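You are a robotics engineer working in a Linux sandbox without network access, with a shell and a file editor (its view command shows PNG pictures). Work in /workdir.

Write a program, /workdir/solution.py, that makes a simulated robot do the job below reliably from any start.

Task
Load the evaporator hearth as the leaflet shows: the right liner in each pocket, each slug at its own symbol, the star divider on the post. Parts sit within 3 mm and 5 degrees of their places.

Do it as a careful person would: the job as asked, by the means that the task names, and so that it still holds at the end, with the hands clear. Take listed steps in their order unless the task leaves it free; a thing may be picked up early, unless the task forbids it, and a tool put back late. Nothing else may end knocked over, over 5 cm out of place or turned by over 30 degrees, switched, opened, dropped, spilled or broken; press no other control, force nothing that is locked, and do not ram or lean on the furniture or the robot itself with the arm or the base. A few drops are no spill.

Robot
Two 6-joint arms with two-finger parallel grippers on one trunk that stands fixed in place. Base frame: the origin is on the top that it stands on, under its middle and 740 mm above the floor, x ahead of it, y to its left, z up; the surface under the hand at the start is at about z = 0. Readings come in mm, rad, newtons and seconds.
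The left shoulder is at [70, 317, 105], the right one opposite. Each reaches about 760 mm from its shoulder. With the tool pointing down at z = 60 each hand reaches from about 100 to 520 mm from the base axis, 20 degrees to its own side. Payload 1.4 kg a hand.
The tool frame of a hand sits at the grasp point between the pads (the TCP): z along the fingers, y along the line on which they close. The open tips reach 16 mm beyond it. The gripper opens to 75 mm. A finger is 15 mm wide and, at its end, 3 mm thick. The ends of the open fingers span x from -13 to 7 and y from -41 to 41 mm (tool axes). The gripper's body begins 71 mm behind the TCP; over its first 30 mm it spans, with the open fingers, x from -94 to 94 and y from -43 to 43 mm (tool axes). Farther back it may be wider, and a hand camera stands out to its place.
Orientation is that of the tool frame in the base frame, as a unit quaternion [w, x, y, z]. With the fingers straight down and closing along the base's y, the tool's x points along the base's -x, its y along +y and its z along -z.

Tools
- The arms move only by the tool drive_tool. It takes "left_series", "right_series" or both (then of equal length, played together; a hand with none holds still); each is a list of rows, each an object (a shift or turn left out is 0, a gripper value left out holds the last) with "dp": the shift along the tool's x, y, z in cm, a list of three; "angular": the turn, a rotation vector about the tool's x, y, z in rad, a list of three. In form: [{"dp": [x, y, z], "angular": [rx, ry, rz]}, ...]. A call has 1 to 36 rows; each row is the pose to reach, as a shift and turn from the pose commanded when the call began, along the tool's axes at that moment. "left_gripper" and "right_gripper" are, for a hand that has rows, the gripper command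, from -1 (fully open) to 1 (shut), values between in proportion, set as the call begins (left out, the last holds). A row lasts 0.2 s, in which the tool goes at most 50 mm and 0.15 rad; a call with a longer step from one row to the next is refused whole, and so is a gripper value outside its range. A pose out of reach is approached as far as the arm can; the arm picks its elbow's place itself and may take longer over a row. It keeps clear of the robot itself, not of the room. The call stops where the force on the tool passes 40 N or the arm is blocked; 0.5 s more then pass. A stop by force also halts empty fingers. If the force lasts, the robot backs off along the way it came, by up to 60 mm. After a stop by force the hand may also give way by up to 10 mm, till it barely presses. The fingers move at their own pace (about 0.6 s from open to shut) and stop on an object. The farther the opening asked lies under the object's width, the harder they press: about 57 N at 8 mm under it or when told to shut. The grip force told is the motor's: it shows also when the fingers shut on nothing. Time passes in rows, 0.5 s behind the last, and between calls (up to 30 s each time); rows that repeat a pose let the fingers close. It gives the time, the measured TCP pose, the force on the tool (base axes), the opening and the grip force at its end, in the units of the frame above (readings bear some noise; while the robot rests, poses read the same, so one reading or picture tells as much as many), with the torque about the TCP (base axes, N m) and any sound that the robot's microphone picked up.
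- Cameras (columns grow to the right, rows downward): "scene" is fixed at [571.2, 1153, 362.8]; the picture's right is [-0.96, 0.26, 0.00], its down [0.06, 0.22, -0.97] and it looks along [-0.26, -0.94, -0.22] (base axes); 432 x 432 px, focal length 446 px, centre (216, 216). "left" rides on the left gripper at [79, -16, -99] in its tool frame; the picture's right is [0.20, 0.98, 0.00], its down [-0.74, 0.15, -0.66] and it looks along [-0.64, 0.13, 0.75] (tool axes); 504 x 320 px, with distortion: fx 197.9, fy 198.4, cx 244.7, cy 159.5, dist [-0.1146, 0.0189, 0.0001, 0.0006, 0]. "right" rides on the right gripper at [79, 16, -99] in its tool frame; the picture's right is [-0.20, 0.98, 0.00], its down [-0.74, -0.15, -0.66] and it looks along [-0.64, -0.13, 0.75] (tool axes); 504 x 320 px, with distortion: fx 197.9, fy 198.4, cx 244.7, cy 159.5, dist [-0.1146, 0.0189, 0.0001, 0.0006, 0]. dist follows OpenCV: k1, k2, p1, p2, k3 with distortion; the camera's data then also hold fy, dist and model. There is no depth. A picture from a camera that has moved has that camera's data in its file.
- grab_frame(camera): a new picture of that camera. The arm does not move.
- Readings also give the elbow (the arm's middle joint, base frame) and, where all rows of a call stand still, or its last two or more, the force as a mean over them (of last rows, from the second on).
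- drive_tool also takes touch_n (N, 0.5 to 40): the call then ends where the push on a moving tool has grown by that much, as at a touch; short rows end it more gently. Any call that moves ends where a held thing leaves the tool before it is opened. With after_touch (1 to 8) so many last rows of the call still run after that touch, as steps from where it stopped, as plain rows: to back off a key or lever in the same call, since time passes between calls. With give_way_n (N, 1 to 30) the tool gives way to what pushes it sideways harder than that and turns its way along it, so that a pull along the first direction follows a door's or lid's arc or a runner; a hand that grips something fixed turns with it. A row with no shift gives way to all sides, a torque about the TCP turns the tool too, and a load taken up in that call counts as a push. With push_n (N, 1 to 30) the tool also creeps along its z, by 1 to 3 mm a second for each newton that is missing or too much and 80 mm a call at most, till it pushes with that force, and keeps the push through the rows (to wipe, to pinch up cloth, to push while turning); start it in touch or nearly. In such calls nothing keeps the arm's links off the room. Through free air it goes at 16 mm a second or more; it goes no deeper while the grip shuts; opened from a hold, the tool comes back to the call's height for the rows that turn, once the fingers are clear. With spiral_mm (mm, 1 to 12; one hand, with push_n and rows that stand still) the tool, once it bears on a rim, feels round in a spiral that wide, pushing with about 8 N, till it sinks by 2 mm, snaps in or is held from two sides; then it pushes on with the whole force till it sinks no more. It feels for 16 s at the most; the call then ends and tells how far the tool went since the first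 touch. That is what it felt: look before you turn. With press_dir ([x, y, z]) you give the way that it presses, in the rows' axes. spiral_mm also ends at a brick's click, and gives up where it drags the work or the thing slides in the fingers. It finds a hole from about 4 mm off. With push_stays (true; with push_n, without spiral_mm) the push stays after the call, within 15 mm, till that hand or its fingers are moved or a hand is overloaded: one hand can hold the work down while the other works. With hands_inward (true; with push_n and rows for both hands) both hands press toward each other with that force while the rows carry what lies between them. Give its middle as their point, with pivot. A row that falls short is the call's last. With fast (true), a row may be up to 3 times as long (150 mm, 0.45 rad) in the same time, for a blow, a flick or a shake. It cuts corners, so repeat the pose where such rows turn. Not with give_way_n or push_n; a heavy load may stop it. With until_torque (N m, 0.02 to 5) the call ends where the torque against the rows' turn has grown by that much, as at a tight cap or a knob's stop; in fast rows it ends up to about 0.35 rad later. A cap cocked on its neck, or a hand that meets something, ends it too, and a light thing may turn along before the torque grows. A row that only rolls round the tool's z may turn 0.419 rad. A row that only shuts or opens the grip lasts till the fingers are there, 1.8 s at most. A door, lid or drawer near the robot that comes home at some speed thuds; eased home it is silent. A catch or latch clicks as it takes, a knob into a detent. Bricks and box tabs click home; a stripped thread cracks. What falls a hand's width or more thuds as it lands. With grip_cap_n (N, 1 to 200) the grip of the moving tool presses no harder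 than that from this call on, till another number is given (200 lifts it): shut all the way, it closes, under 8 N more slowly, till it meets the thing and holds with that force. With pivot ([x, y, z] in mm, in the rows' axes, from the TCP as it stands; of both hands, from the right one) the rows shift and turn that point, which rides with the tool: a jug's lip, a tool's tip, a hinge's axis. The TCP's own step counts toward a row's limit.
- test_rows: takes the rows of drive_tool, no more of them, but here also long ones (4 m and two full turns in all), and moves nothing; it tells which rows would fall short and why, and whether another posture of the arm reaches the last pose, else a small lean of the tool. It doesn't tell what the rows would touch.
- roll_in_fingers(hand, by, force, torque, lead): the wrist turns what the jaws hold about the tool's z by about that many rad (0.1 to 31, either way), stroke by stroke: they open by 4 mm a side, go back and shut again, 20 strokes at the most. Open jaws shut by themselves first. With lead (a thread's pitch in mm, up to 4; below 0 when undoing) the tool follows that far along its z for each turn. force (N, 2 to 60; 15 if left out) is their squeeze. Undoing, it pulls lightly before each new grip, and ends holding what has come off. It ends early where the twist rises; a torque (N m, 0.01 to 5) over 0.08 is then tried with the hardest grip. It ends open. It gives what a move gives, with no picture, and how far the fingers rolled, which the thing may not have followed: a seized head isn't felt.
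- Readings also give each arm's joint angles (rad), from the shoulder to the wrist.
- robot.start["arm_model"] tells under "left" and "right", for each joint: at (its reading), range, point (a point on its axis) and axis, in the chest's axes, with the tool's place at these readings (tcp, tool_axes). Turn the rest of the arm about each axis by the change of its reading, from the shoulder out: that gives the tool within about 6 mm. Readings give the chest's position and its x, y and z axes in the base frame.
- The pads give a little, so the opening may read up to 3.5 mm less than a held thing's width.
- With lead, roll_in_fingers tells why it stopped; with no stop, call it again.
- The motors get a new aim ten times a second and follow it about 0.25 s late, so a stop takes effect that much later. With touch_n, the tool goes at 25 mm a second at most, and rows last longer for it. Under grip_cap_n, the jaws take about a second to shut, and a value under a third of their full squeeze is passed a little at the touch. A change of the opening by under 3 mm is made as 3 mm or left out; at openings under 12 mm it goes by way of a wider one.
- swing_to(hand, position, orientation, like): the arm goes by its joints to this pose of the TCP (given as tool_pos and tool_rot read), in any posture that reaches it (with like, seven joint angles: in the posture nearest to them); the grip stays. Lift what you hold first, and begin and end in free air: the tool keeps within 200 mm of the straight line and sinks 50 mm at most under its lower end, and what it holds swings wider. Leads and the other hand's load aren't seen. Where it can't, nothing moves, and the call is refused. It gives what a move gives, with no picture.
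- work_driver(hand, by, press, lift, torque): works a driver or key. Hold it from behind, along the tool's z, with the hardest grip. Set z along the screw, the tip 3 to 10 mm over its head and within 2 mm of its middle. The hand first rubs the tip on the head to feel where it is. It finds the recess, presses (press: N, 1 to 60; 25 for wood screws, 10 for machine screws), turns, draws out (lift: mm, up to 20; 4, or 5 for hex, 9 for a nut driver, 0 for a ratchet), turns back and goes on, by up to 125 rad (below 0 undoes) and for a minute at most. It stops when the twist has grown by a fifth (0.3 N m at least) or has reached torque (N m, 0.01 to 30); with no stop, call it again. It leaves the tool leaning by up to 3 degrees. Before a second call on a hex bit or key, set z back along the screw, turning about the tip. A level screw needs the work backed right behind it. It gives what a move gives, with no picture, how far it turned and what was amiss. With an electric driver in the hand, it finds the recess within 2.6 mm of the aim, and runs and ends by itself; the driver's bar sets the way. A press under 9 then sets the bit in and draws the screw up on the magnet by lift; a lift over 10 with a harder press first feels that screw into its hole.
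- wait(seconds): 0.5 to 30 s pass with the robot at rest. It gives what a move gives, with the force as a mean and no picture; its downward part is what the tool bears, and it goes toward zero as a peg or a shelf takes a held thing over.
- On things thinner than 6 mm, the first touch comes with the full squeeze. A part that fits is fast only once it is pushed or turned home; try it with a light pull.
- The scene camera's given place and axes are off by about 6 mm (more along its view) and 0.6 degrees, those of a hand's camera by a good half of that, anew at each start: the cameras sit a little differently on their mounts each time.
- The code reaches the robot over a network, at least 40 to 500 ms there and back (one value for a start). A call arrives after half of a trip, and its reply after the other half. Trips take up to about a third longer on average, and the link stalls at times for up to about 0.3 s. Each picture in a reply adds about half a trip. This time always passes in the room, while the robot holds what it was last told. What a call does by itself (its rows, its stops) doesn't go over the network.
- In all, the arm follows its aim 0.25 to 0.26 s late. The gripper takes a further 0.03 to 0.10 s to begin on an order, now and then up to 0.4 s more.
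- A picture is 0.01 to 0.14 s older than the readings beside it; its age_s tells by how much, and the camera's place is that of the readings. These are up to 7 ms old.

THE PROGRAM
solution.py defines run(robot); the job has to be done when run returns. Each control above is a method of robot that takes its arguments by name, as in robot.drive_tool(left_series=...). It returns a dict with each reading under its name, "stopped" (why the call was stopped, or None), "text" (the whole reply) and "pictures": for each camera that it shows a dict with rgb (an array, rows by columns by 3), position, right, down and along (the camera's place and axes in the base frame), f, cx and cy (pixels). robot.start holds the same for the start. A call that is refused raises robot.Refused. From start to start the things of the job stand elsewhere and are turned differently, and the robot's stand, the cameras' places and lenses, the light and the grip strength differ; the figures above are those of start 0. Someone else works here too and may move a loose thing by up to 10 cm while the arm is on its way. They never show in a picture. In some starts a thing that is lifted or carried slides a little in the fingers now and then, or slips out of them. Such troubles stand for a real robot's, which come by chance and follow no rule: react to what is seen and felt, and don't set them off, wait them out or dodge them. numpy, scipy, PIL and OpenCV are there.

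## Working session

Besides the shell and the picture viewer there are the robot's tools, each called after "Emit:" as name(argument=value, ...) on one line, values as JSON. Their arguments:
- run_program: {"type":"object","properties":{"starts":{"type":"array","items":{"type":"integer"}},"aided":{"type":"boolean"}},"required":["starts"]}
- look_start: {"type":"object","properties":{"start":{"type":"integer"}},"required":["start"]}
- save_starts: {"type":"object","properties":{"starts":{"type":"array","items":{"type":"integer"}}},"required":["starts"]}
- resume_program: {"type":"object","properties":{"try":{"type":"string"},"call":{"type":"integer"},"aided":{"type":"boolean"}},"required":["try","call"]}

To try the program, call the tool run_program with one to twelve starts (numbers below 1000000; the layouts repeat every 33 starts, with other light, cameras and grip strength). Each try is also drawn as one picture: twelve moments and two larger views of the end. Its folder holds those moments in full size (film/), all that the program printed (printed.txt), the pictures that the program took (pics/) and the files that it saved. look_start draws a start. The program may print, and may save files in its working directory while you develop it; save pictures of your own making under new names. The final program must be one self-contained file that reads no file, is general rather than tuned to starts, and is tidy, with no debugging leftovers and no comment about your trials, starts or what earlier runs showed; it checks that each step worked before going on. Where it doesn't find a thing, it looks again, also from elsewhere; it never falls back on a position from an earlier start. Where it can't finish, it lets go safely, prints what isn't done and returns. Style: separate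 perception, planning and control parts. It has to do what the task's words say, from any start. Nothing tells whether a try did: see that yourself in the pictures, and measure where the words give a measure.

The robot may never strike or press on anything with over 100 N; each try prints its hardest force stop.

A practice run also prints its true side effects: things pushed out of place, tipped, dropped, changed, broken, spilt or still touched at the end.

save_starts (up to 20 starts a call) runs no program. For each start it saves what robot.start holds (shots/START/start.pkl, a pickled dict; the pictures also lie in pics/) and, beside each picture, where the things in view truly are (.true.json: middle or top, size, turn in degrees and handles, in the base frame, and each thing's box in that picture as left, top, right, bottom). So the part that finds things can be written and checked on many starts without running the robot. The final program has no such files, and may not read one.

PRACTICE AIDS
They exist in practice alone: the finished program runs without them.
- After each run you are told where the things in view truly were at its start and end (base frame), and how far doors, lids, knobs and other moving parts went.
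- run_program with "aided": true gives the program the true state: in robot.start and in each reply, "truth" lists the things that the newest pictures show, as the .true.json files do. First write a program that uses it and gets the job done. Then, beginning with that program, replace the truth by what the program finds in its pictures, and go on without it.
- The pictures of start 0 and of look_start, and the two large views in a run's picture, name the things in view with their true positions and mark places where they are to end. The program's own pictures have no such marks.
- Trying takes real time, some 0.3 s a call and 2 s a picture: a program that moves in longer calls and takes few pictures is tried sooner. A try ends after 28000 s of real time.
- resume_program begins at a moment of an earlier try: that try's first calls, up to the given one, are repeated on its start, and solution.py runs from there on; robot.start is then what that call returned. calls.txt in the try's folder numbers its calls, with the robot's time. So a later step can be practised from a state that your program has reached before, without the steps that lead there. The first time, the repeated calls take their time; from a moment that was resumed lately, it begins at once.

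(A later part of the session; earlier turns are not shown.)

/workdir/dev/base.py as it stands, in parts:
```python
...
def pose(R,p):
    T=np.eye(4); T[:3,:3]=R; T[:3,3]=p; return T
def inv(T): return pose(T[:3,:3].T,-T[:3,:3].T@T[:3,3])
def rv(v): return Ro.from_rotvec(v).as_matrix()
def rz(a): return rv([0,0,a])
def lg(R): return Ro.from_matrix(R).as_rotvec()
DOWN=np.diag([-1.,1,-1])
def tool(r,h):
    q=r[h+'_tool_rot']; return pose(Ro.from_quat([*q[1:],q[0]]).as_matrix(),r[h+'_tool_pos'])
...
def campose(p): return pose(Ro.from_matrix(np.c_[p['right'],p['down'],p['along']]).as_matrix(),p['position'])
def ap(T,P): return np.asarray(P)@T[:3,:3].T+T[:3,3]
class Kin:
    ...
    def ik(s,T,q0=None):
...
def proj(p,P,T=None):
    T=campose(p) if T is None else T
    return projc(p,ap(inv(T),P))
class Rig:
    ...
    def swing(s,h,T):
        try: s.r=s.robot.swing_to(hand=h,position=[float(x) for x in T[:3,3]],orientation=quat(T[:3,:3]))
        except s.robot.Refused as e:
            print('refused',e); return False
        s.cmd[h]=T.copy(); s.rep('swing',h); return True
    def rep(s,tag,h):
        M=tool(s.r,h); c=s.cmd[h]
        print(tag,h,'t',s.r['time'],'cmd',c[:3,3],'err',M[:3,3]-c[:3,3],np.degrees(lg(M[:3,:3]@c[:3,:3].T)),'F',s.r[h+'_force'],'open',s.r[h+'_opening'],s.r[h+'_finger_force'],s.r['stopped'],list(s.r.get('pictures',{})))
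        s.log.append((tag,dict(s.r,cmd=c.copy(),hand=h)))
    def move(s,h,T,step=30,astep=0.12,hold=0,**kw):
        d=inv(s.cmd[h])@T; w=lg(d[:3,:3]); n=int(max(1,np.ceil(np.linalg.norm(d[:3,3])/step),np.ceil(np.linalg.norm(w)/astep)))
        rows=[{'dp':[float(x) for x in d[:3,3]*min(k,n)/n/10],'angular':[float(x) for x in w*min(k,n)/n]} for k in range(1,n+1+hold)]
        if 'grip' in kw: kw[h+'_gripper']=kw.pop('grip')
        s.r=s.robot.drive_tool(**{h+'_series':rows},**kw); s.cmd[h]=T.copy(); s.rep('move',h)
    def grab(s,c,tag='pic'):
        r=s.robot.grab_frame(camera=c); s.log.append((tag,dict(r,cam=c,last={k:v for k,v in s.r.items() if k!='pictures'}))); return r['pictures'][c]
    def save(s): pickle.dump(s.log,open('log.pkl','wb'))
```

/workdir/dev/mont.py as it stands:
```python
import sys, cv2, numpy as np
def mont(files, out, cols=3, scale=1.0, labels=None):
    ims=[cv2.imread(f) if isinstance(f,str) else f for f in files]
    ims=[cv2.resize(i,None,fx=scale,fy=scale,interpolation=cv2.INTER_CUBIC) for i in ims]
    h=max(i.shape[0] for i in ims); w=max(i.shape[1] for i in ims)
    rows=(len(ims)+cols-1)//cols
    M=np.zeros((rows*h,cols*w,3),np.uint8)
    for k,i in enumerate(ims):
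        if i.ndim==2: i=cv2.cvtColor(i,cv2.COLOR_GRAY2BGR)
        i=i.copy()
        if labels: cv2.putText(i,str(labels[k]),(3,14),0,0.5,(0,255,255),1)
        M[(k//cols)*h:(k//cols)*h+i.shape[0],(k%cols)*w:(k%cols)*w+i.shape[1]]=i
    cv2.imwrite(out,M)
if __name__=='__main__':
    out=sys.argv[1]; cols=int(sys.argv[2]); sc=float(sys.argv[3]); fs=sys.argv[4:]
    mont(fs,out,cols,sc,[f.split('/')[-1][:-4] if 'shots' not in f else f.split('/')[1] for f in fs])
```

View /workdir/view/a.png

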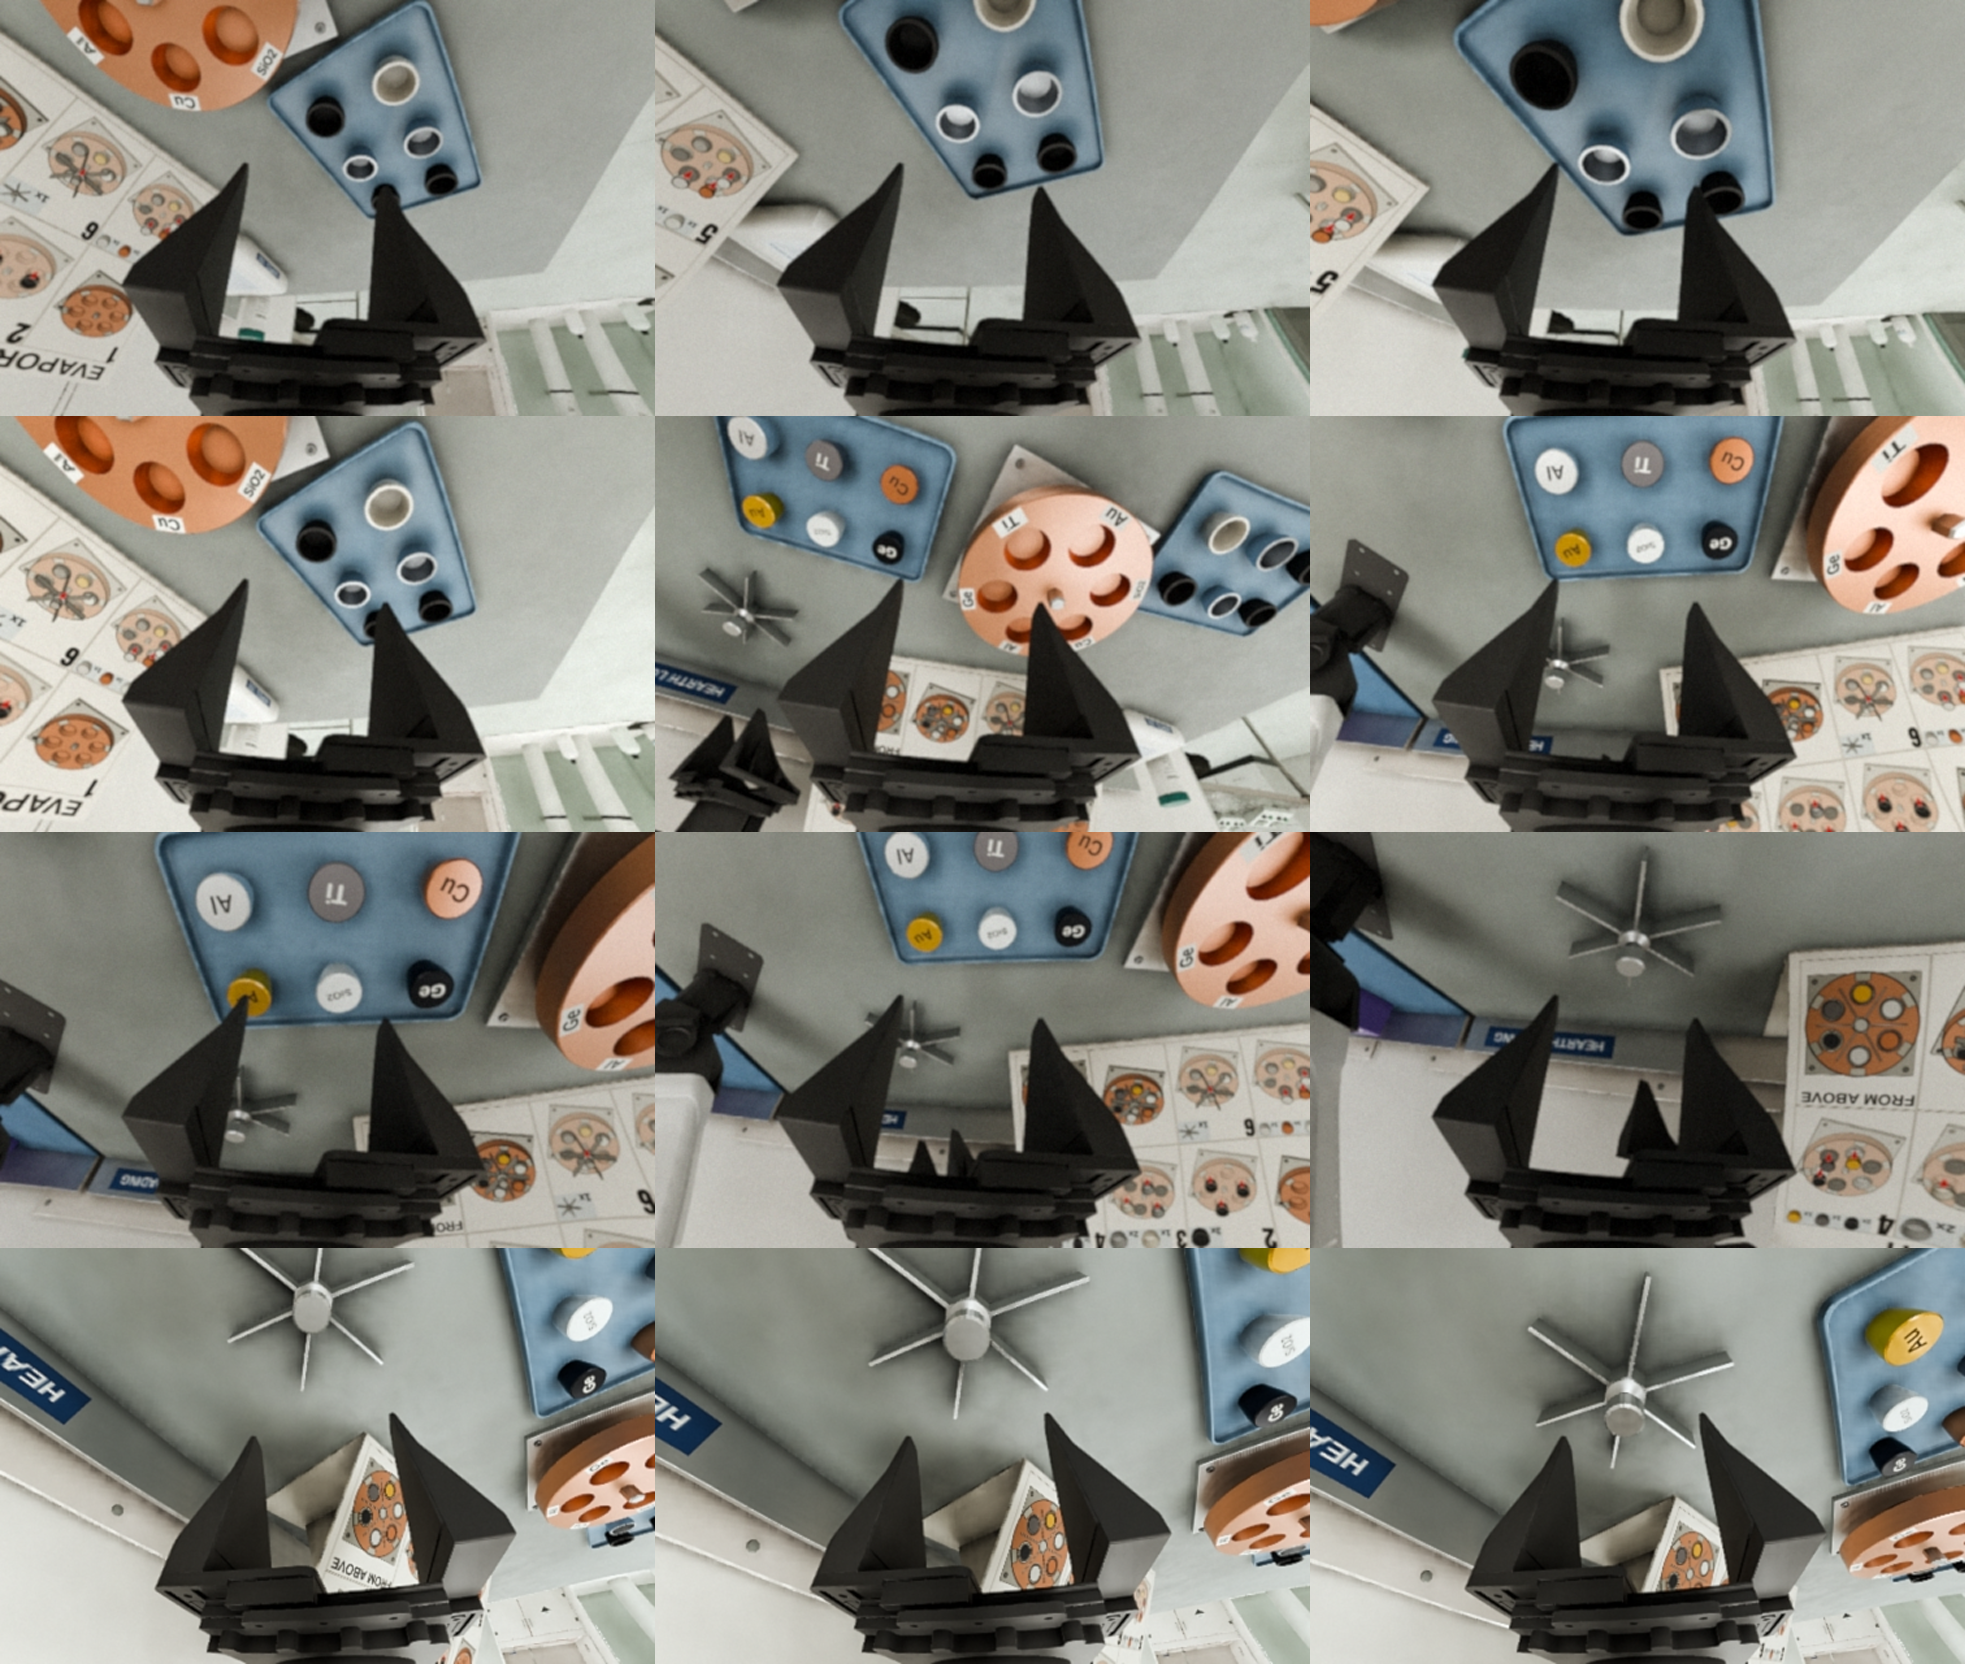

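View /workdir/view/b.png

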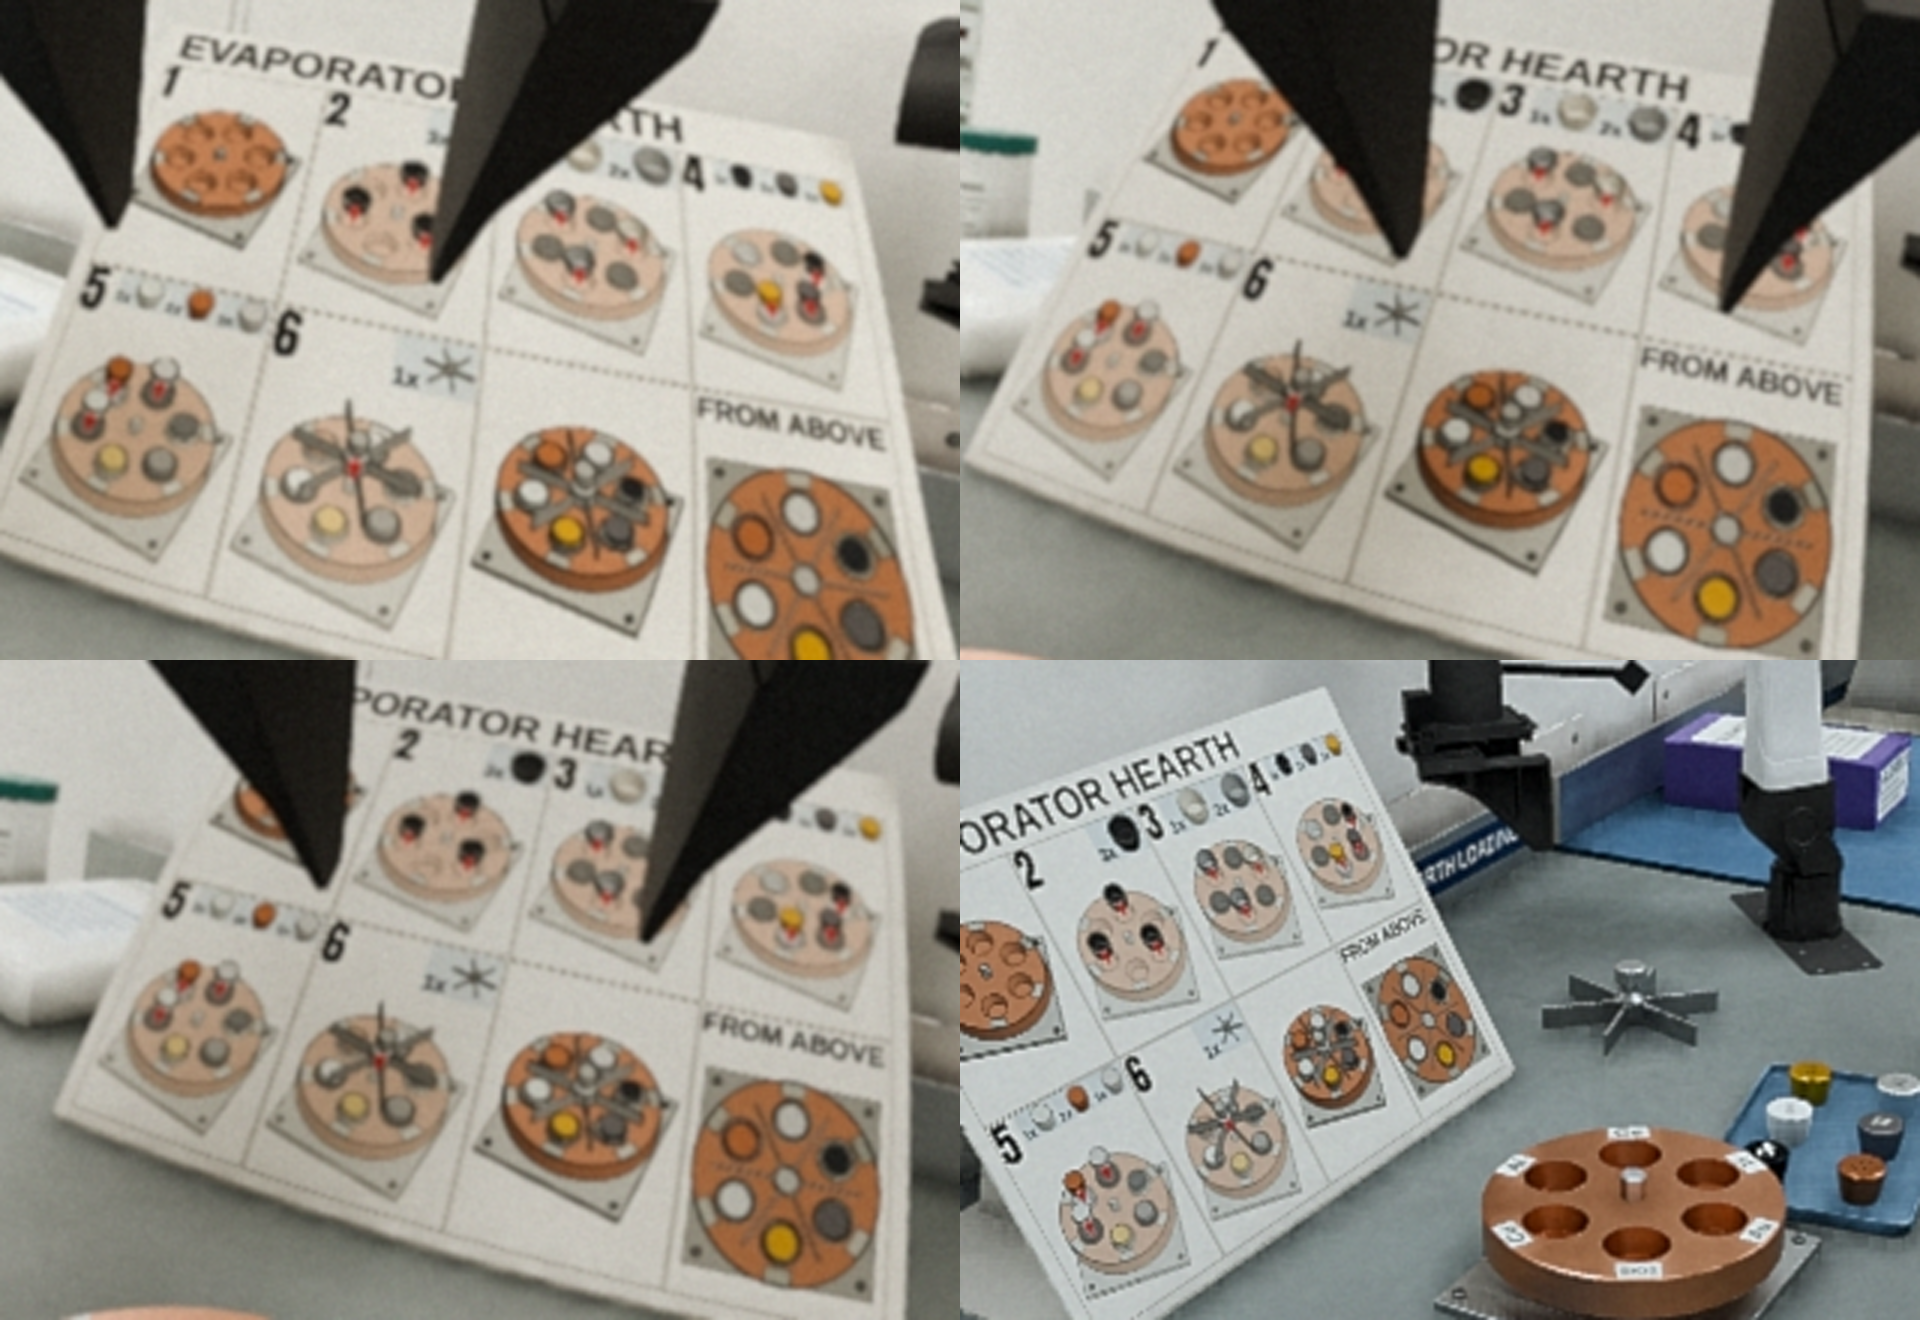

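```bash
cd /workdir; cat > dev/m1.py <<'E'
import sys; sys.path.insert(0,'dev')
from base import *
from mont import mont
L=pickle.load(open('runs/005_start3/log.pkl','rb'))
truth=L[0][1]['truth']
P=[(r['pictures'][r['cam']],r) for t,r in L if 'cam' in r]
def circ(c,r,z,n=48):
    a=np.arange(n)*2*np.pi/n; return np.c_[c[0]+r*np.cos(a),c[1]+r*np.sin(a),np.full(n,z)]
if __name__=='__main__':
  ims=[]
  for i in [0,2,3,10,14,16]:
    p=P[i][0]; im=cv2.resize(p['rgb'][...,::-1],None,fx=2,fy=2,interpolation=cv2.INTER_CUBIC)
    for x in truth:
        if x['name'].endswith(('slug','liner')):
            for u in proj(p,circ(x['centre'],x['size'][0]/2,x['foot_top_z'][1])): 
                if np.abs(u).max()<2000: cv2.circle(im,tuple((u*2).astype(int)),1,(0,255,0),-1)
    for g in range(0,504,50): cv2.putText(im,str(g),(2*g,10),0,0.35,(255,0,0)); cv2.line(im,(2*g,0),(2*g,639),(255,200,200),1)
    for g in range(0,320,50): cv2.putText(im,str(g),(0,2*g),0,0.35,(255,0,0)); cv2.line(im,(0,2*g),(1007,2*g),(255,200,200),1)
    ims.append(im[:420])
  mont(ims,'view/a.png',2)
E
python3 dev/m1.py
```

```text
(no output)
```

View /workdir/view/a.png

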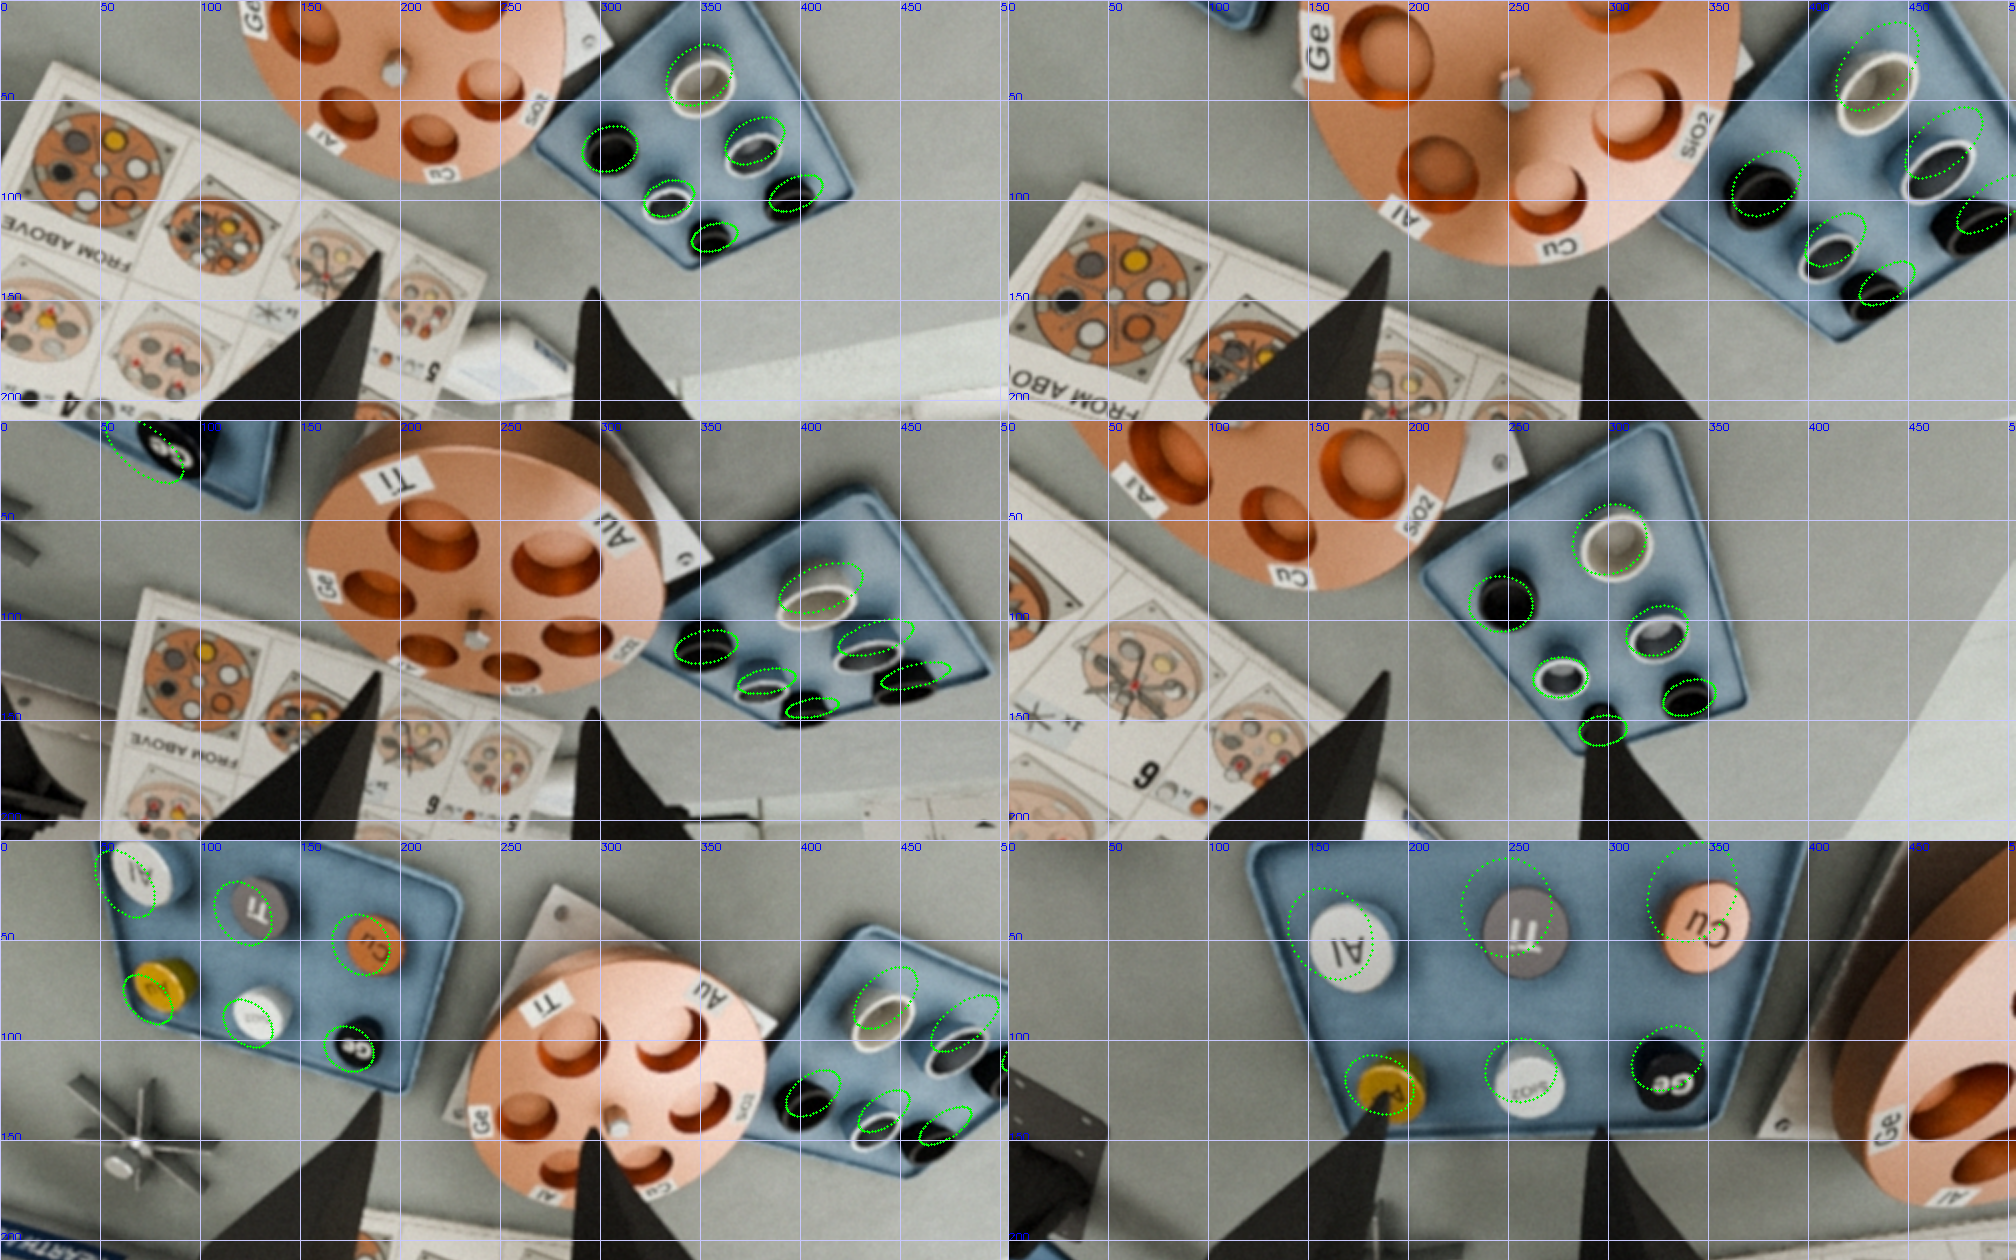

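```bash
cd /workdir; cat > dev/m2.py <<'E'
from m1 import *
from scipy.ndimage import map_coordinates, gaussian_filter
SYM=['Au','Ti','Ge','Al','Cu','SiO2']
LL=np.array([[70,-35],[70,35],[0,-35],[0,35],[-70,-35],[-70,35]],float)
SL=np.array([[62,-31],[0,-31],[-62,-31],[62,31],[0,31],[-62,31]],float)
def place(L,c,a): return L@rz(np.radians(a))[:2,:2].T+c
def fit2(L,kind,c,a):
    X=np.array([x['centre'][:2] for x in truth if x['name'].endswith(kind)])
    idx=[np.argmin(np.linalg.norm(X-q,axis=1)) for q in place(L,c,a)]
    v=least_squares(lambda v:(place(L,v[:2],v[2])-X[idx]).ravel(),[*c,a]).x
    return place(L,v[:2],v[2])
LN=fit2(LL,'liner',[444,414],-123); SG=fit2(SL,'slug',[224,34],-130)
obs={3:dict(Ti=(216,58),Au=(278,72),SiO2=(289,108),Cu=(256,124),Al=(214,115),Ge=(190,87),post=(238,109),l0=(409,93),l1=(352,117),l2=(434,119),l3=(381,136),l4=(451,139),l5=(402,148)),
14:dict(Ti=(286,103),Au=(336,99),SiO2=(350,133),Ge=(263,138),post=(309,144),s0=(72,18),s1=(129,35),s2=(188,54),s3=(80,75),s4=(128,89),s5=(178,104),l0=(442,92),l1=(400,134),l2=(480,107),l3=(439,146)),
0:dict(Al=(174,56),Cu=(215,69),SiO2=(246,46),Ge=(153,15),post=(197,37),l0=(351,44),l1=(305,75),l2=(377,78),l3=(334,102),l4=(396,102),l5=(355,121)),
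2:dict(Ge=(189,27),Al=(215,87),Cu=(270,98),SiO2=(315,57),post=(253,47),l0=(435,47),l1=(377,99),l2=(466,86),l3=(411,129),l5=(433,151))}
def pt(k,h):
    if k=='post': return [h[0],h[1],h[5]]
    if k in SYM:
        a=h[3]+SYM.index(k)*np.pi/3; return [h[0]+h[4]*np.cos(a),h[1]+h[4]*np.sin(a),h[2]]
    return [*LN[int(k[1])],27] if k[0]=='l' else [*SG[int(k[1])],28]
def cam(i,d):
    T=campose(P[i][0]); return pose(rv(d[3:])@T[:3,:3],T[:3,3]+d[:3])
def res(v):
    out=[]
    for n,(i,o) in enumerate(obs.items()):
        out.append((proj(P[i][0],[pt(k,v) for k in o],cam(i,v[6+6*n:12+6*n]))-np.array(list(o.values()))).ravel())
    return np.concatenate(out)
s=least_squares(res,np.r_[365,205,50,2.3,55,70,np.zeros(24)],x_scale='jac')
print(s.x[:6],np.degrees(s.x[3]),s.fun.std()); print(s.x[6:].reshape(-1,6)*[1,1,1,57.3,57.3,57.3])
h=np.r_[s.x[:6],19,88,19,15,16]; dd={i:s.x[6+6*n:12+6*n] for n,i in enumerate(obs)}
def curves(h):
    C=[circ(pt(k,h),h[6],h[2]) for k in SYM]+[circ(h,h[7],h[2],160)]
    C+=[circ(c,h[8],27) for c in LN]+[circ(c,h[9],28) for c in SG]+[circ(LN[k],h[10],27) for k in (0,2,3)]
    return np.concatenate(C),np.concatenate([np.roll(c,-1,0)-np.roll(c,1,0) for c in C])
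def meas(i,rng):
    p=P[i][0]; T=cam(i,dd[i]); X,t=curves(h); u=proj(p,X,T); n=proj(p,X+0.01*t,T)-u; n=np.c_[n[:,1],-n[:,0]]; n/=np.linalg.norm(n,axis=1)[:,None]
    Cc=ap(inv(T),X); ok=(u[:,0]>3)&(u[:,0]<500)&(u[:,1]>3)&(u[:,1]<316)&(Cc[:,2]>0.45*np.linalg.norm(Cc,axis=1))
    o=np.arange(-rng,rng+.01,.25); im=np.sqrt(p['rgb'].astype(float)/255)*255
    G=0
    for c in range(3):
        gx=gaussian_filter(im[...,c],.8,order=(0,1)); gy=gaussian_filter(im[...,c],.8,order=(1,0))
        xy=[u[:,1,None]+n[:,1,None]*o,u[:,0,None]+n[:,0,None]*o]
        G=G+(map_coordinates(gx,xy,order=3)*n[:,:1]+map_coordinates(gy,xy,order=3)*n[:,1:])**2
    k=G.argmax(1); ok&=(k>0)&(k<len(o)-1)&(G.max(1)>30)
    return ok,u+n*o[k][:,None],n
for rng in [4,3,2,2,1.5,1.5]:
    M={i:meas(i,rng) for i in dd}
    def res(v):
        X,_=curves(v); return np.concatenate([((proj(P[i][0],X[ok],cam(i,v[11+6*n:17+6*n]))-u[ok])*nn[ok]).sum(1) for n,(i,(ok,u,nn)) in enumerate(M.items())])
    s=least_squares(res,np.r_[h,np.concatenate(list(dd.values()))],loss='cauchy',f_scale=.5,x_scale='jac')
    h=s.x[:11]; dd={i:s.x[11+6*n:17+6*n] for n,i in enumerate(dd)}
    print(h,np.degrees(h[3]),np.median(np.abs(s.fun)))
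ims=[]
for i in dd:
    p=P[i][0]; Tm=tool(P[i][1]['last'],'left'); Tt=cam(i,dd[i])@inv(campose(p))@Tm
    print(i,dd[i]*[1,1,1,57.3,57.3,57.3],'tcp',Tt[:3,3]-Tm[:3,3],'rot in tool',np.degrees(lg((inv(Tm)@Tt)[:3,:3])))
    im=cv2.resize(p['rgb'][...,::-1],None,fx=2,fy=2,interpolation=cv2.INTER_CUBIC)
    for u in proj(p,curves(h)[0][::2],cam(i,dd[i])):
        if np.abs(u).max()<2000: cv2.circle(im,tuple((u*2+1).astype(int)),1,(0,255,0),-1)
    ims.append(im[:420])
mont(ims,'view/a.png',2)
E
python3 dev/m2.py
```

```text
[366.7  199.52  58.16   2.36  51.77  72.56] 135.2287048679803 0.7774622831279787
[[ -9.45   0.86  -2.06  -2.72  -1.41   1.3 ]
 [-10.47   5.75   0.7   -2.56  -1.05   2.11]
 [-17.05   3.98  -3.66  -2.81  -3.4    1.6 ]
 [-12.93   5.69   0.27  -2.78  -2.87   2.35]]
[ 367.65  197.65   56.06    2.36   51.87 2948.46   18.42   87.61   14.65   15.12   14.9 ] 135.10011832935277 0.3176268129630036
[    367.87     197.86      56.17       2.36      51.88 -663328.01      18.44      87.57      14.75      15.06      14.96] 135.12922063778345 0.2894453368830816
[ 3.68e+02  1.98e+02  5.63e+01  2.36e+00  5.19e+01 -1.50e+08  1.84e+01  8.76e+01  1.48e+01  1.51e+01  1.50e+01] 135.11573695517356 0.2637559557936755
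[ 3.68e+02  1.98e+02  5.63e+01  2.36e+00  5.19e+01 -3.30e+09  1.85e+01  8.76e+01  1.48e+01  1.51e+01  1.50e+01] 135.109364998036 0.2539272840944672
[3.68e+02 1.98e+02 5.64e+01 2.36e+00 5.19e+01 8.58e+10 1.84e+01 8.75e+01 1.48e+01 1.51e+01 1.49e+01] 135.1086979596594 0.255142696570736
[3.68e+02 1.98e+02 5.64e+01 2.36e+00 5.19e+01 1.03e+12 1.84e+01 8.76e+01 1.48e+01 1.51e+01 1.49e+01] 135.1110946620001 0.25216941935273796
3 [-8.69 -0.68  1.24 -2.19 -0.24  1.23] tcp [-8.13 -0.13  2.34] rot in tool [ 1.2  -0.87 -2.04]
14 [-8.61  0.99  0.93 -1.79 -0.55  2.48] tcp [-6.32  1.21  2.64] rot in tool [ 1.14 -1.47 -2.49]
0 [-8.   -1.08  1.31 -1.95 -1.04  2.05] tcp [-6.81  0.54  3.25] rot in tool [ 0.99 -1.33 -2.52]
2 [-7.56  1.58  1.12 -1.82 -1.01  2.41] tcp [-5.44  1.85  2.82] rot in tool [ 1.4  -1.53 -2.42]
```

View /workdir/view/a.png

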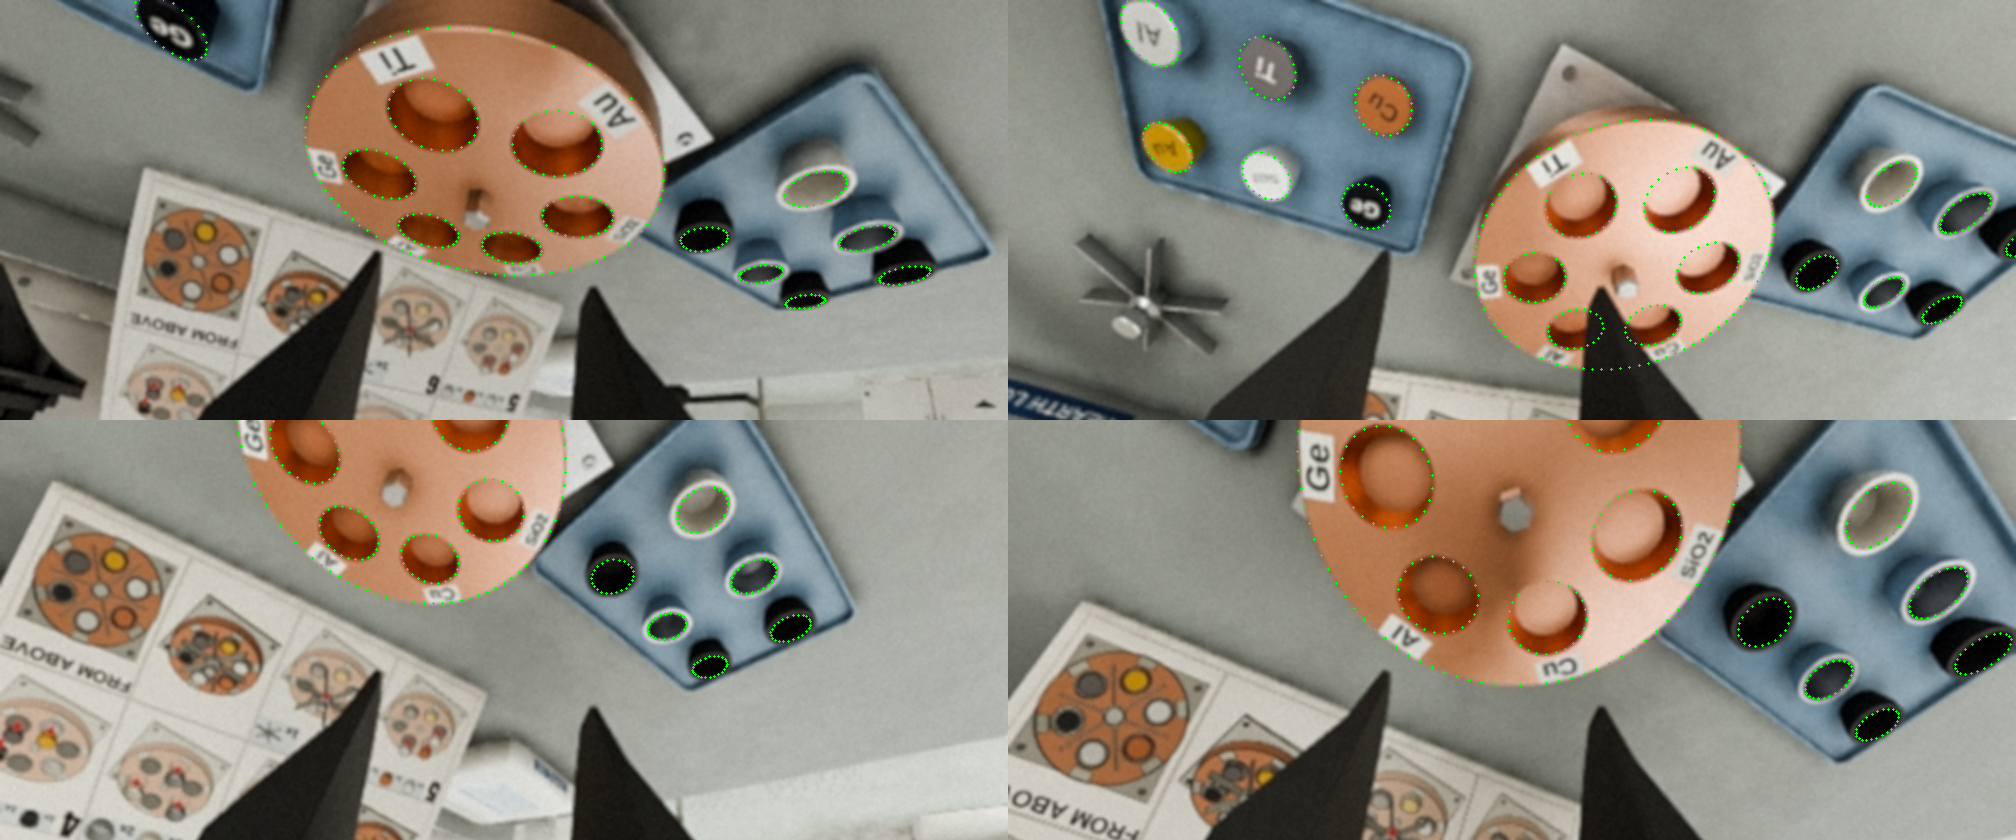

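```bash
cd /workdir; cat > dev/e2.py <<'E'
def run(robot):
    g=Rig(robot); KK={h:Kin(robot.start,h) for h in ('left','right')}
    def ori(head,tilt,roll=0): return rz(np.radians(head))@rv([0,-np.radians(tilt),0])@DOWN@rz(np.radians(roll))
    def jq(h):
        q=np.array(g.r[h+'_joint angles']); qc,e=KK[h].ik(g.cmd[h],q); print('   dq',np.degrees(q-qc)[[0,1,3,4,5,6]],'UNREACH' if e>1 else '')
    def go(h,p,head,tilt,roll=0,pic=False,**kw):
        T=pose(ori(head,tilt,roll),p); g.move(h,T,**kw); jq(h)
        if pic: g.grab(h)
    h='left'
    g.swing(h,pose(ori(0,10),[380,300,130])); jq(h)
    for i in range(3):
        g.r=robot.wait(seconds=1); g.rep('wait',h); jq(h)
    go(h,[380,300,90],0,10)
    for i in range(2):
        g.r=robot.wait(seconds=1); g.rep('wait',h); jq(h)
    for i in range(3): go(h,[380,300,90],0,10,hold=4)
    print('UP hold'); go(h,[380,300,130],0,10,hold=6)
    print('DOWN hold'); go(h,[380,300,90],0,10,hold=6)
    print('UP slow'); go(h,[380,300,130],0,10,step=4)
    print('DOWN slow'); go(h,[380,300,90],0,10,step=4)
    p=np.array([380,300,90.])
    for ax in range(3):
        for sg in (1,-1):
            print('AX',ax,sg)
            for i in range(6):
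                p[ax]+=sg*1.5; go(h,p,0,10)
    go(h,[380,300,200],0,50,pic=True)
    for gr in (-0.3,0.3,1):
        go(h,[380,300,200],0,50,hold=5,grip=gr,pic=True)
    go(h,[380,300,200],0,50,hold=5,grip=-1)
    h='right'
    g.swing(h,pose(ori(-10,50),[330,-330,200])); g.grab(h)
    for gr in (-0.3,0.3,1):
        go(h,[330,-330,200],-10,50,hold=5,grip=gr,pic=True)
    go(h,[330,-150,130],29,0,grip=-1)
    go('left',[330,100,190],-40,40,pic=True)
    go('left',[300,-20,180],-70,70,pic=True)
    go(h,[330,-150,130],0,0); g.grab('left')
    go(h,[330,-150,130],-30,0); g.grab('left')
    go(h,[330,-150,130],90,0); g.grab('left')
    go(h,[330,-150,130],90,0,hold=5,grip=1); g.grab('left')
    go(h,[300,-300,130],0,0,grip=-1)
    h='left'
    go(h,[380,70,160],-35,10,pic=True)
    go(h,[390,70,110],-35,3,pic=True)
    go(h,[350,90,100],-35,0,pic=True)
    go(h,[350,90,100],-35,30,pic=True)
    go(h,[450,300,100],0,30,pic=True)
    go(h,[480,300,60],0,45,pic=True)
    go(h,[500,310,60],0,10,pic=True)
    go(h,[350,200,140],-20,10)
    go(h,[200,-80,120],-70,10,pic=True)
    go(h,[200,-80,60],-70,40,pic=True)
    go(h,[350,200,140],-20,10)
    h='right'
    go(h,[310,-275,80],0,0,pic=True)
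    go(h,[330,-275,90],0,-15,pic=True)
    go(h,[290,-275,80],0,30,pic=True)
    go(h,[290,-275,75],0,50,pic=True)
    go(h,[290,-275,80],0,10,60,pic=True)
    go(h,[290,-275,80],0,10,-60,pic=True)
    g.save()
E
cat dev/base.py dev/e2.py > solution.py
```

```text
(no output)
```

Emit:
run_program(starts=[11], aided=true)

```text
start 11: the program ran to its end; ended at 139 s after 113 calls; force stops 0; side effects: none; picture: runs/006_start11/film.png
truly, at the start (base frame, mm): molybdenum liner middle [459.0, 275.0, 16.0], turned -158.0 degrees; gold slug middle [158.0, -137.0, 16.0], turned -114.0 degrees; graphite liner middle [497.0, 366.0, 16.0], turned -158.0 degrees; titanium slug middle [164.0, -49.0, 16.0], turned -150.0 degrees; alumina liner middle [367.0, 313.0, 16.0], turned -158.0 degrees; germanium slug middle [252.0, -55.0, 16.0], turned -132.0 degrees; graphite liner middle [394.0, 249.0, 16.0], turned -158.0 degrees; aluminium slug middle [118.0, -90.0, 16.0], turned -141.0 degrees; molybdenum liner middle [432.0, 340.0, 16.0], turned -158.0 degrees; copper slug middle [211.0, -9.0, 16.0], turned -159.0 degrees; graphite liner middle [523.0, 302.0, 16.0], turned -158.0 degrees; silica slug middle [205.0, -96.0, 16.0], turned -123.0 degrees; star divider middle [283.0, -279.0, 23.0], turned 93.0 degrees; liner tray middle [445.0, 308.0, 6.0], turned -158.0 degrees; slug tray middle [185.0, -73.0, 6.0], turned -139.0 degrees; leaflet middle [538.0, -32.0, 133.0], turned -139.0 degrees
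truly, at the end (base frame, mm): molybdenum liner middle [436.0, 302.0, 16.0], turned -149.0 degrees; gold slug middle [148.0, -140.0, 16.0], turned -116.0 degrees; graphite liner middle [460.0, 398.0, 16.0], turned -149.0 degrees; titanium slug middle [157.0, -54.0, 16.0], turned -153.0 degrees; alumina liner middle [340.0, 325.0, 16.0], turned -148.0 degrees; germanium slug middle [247.0, -69.0, 16.0], turned -133.0 degrees; graphite liner middle [376.0, 265.0, 16.0], turned -148.0 degrees; aluminium slug middle [109.0, -92.0, 16.0], turned -143.0 degrees; molybdenum liner middle [400.0, 361.0, 16.0], turned -149.0 degrees; copper slug middle [205.0, -14.0, 16.0], turned -161.0 degrees; graphite liner middle [496.0, 338.0, 16.0], turned -149.0 degrees; silica slug middle [196.0, -101.0, 16.0], turned -125.0 degrees; star divider middle [283.0, -279.0, 23.0], turned 93.0 degrees; liner tray middle [416.0, 333.0, 6.0], turned -148.0 degrees; leaflet middle [495.0, 32.0, 133.0], turned -117.0 degrees; slug tray middle [176.0, -77.0, 6.0], turned -141.0 degrees
0 cmd [350.  90. 100.] err [-2.3  1.9 -4.5] [ 0.52  1.64 -0.17] F [5.1, -2.9, 2.4] open 74.9 0.1 None []
   dq [-0.2   1.   -0.26  0.94 -0.62 -0.49] 
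move left t 108.9 cmd [350.  90. 100.] err [-5.9  4.4 -4.2] [ 1.43  2.61 -0.06] F [3.9, -1.9, 1.6] open 74.9 0.0 None []
   dq [-0.19  0.91 -0.88  2.89 -0.37  0.05] 
move left t 111.4 cmd [450. 300. 100.] err [-4.  -1.7 -0.5] [ 0.26 -0.13 -0.52] F [-4.8, -0.4, -1.5] open 74.9 0.2 None []
   dq [ 0.42 -1.    1.14 -0.26  0.19 -0.16] 
move left t 112.8 cmd [480. 300.  60.] err [-9.  -1.2 -5.4] [ 0.24  3.06 -0.27] F [2.6, 0.5, 1.2] open 74.9 0.1 None []
   dq [ 0.31  0.18 -0.8   3.69  0.2  -0.1 ] 
move left t 114.9 cmd [500. 310.  60.] err [10.1 -1.6  4.1] [ 0.22 -3.33  0.13] F [-7.9, 0.2, -1.0] open 74.9 0.1 None []
   dq [ 0.3  -1.21  1.   -3.12  0.23  0.34] 
move left t 117.2 cmd [350. 200. 140.] err [ 7.5  0.4 -0.5] [-0.09 -0.71 -0.24] F [5.1, -0.4, 2.2] open 74.9 0.1 None []
   dq [-0.41  0.79 -0.79 -0.64 -0.05 -0.66] 
move left t 120.1 cmd [200. -80. 120.] err [ 0.9 -1.3  0.9] [-1.35 -0.22  0.78] F [-3.8, 6.4, -3.4] open 74.9 0.0 None []
   dq [-0.13 -1.03  1.29 -1.58 -0.17  0.77] 
move left t 122.0 cmd [200. -80.  60.] err [-3.4  8.5 -6.2] [3.   0.86 0.43] F [-0.3, -5.0, 0.3] open 74.9 0.1 None []
   dq [ 0.33  0.57 -0.67  3.34  0.62  0.41] 
move left t 125.0 cmd [350. 200. 140.] err [ 1.9 -2.4 -1. ] [-1.07 -1.46  0.16] F [-4.2, 1.3, -3.2] open 74.9 0.0 None []
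   dq [ 0.04 -1.15  1.5  -2.07 -0.45  0.37] 
move right t 126.1 cmd [ 310. -275.   80.] err [-4.7 -2.9  5.2] [-0.34  0.23  0.8 ] F [0.5, -1.6, 1.4] open 74.6 0.1 None []
   dq [-0.18 -1.01 -0.04  1.42  0.29 -0.98] 
move right t 127.5 cmd [ 330. -275.   90.] err [ 3.   0.3 -3.1] [-0.55 -2.14  0.19] F [-5.7, -0.2, -0.5] open 74.6 0.1 None []
   dq [ 0.38 -1.18  1.41 -2.33  0.65  0.4 ] 
move right t 129.8 cmd [ 290. -275.   80.] err [-5.5  0.   0.9] [0.12 1.98 0.86] F [3.1, -1.6, 2.4] open 74.6 0.0 None []
   dq [-0.32  0.41 -1.09  2.58 -0.86 -0.79] 
move right t 131.3 cmd [ 290. -275.   75.] err [-5.5 -0.3 -2.5] [-0.19  2.35  0.67] F [1.4, -1.0, 2.3] open 74.6 0.0 None []
   dq [-0.52  0.41 -0.92  2.71 -1.16 -0.71] 
move right t 134.3 cmd [ 290. -275.   80.] err [-0.8 -2.8 -2.4] [-1.3  -0.73  1.55] F [-2.9, 1.3, -3.0] open 74.6 0.2 None []
   dq [ 0.26 -0.7   0.91 -1.03  0.99 -1.53] 
move right t 138.8 cmd [ 290. -275.   80.] err [ 2.4  2.6 -0.6] [ 1.29  0.3  -2.18] F [4.8, -0.9, 0.8] open 74.6 0.0 None []
   dq [-0.53  0.88 -0.8  -0.05 -0.93  1.89]
```

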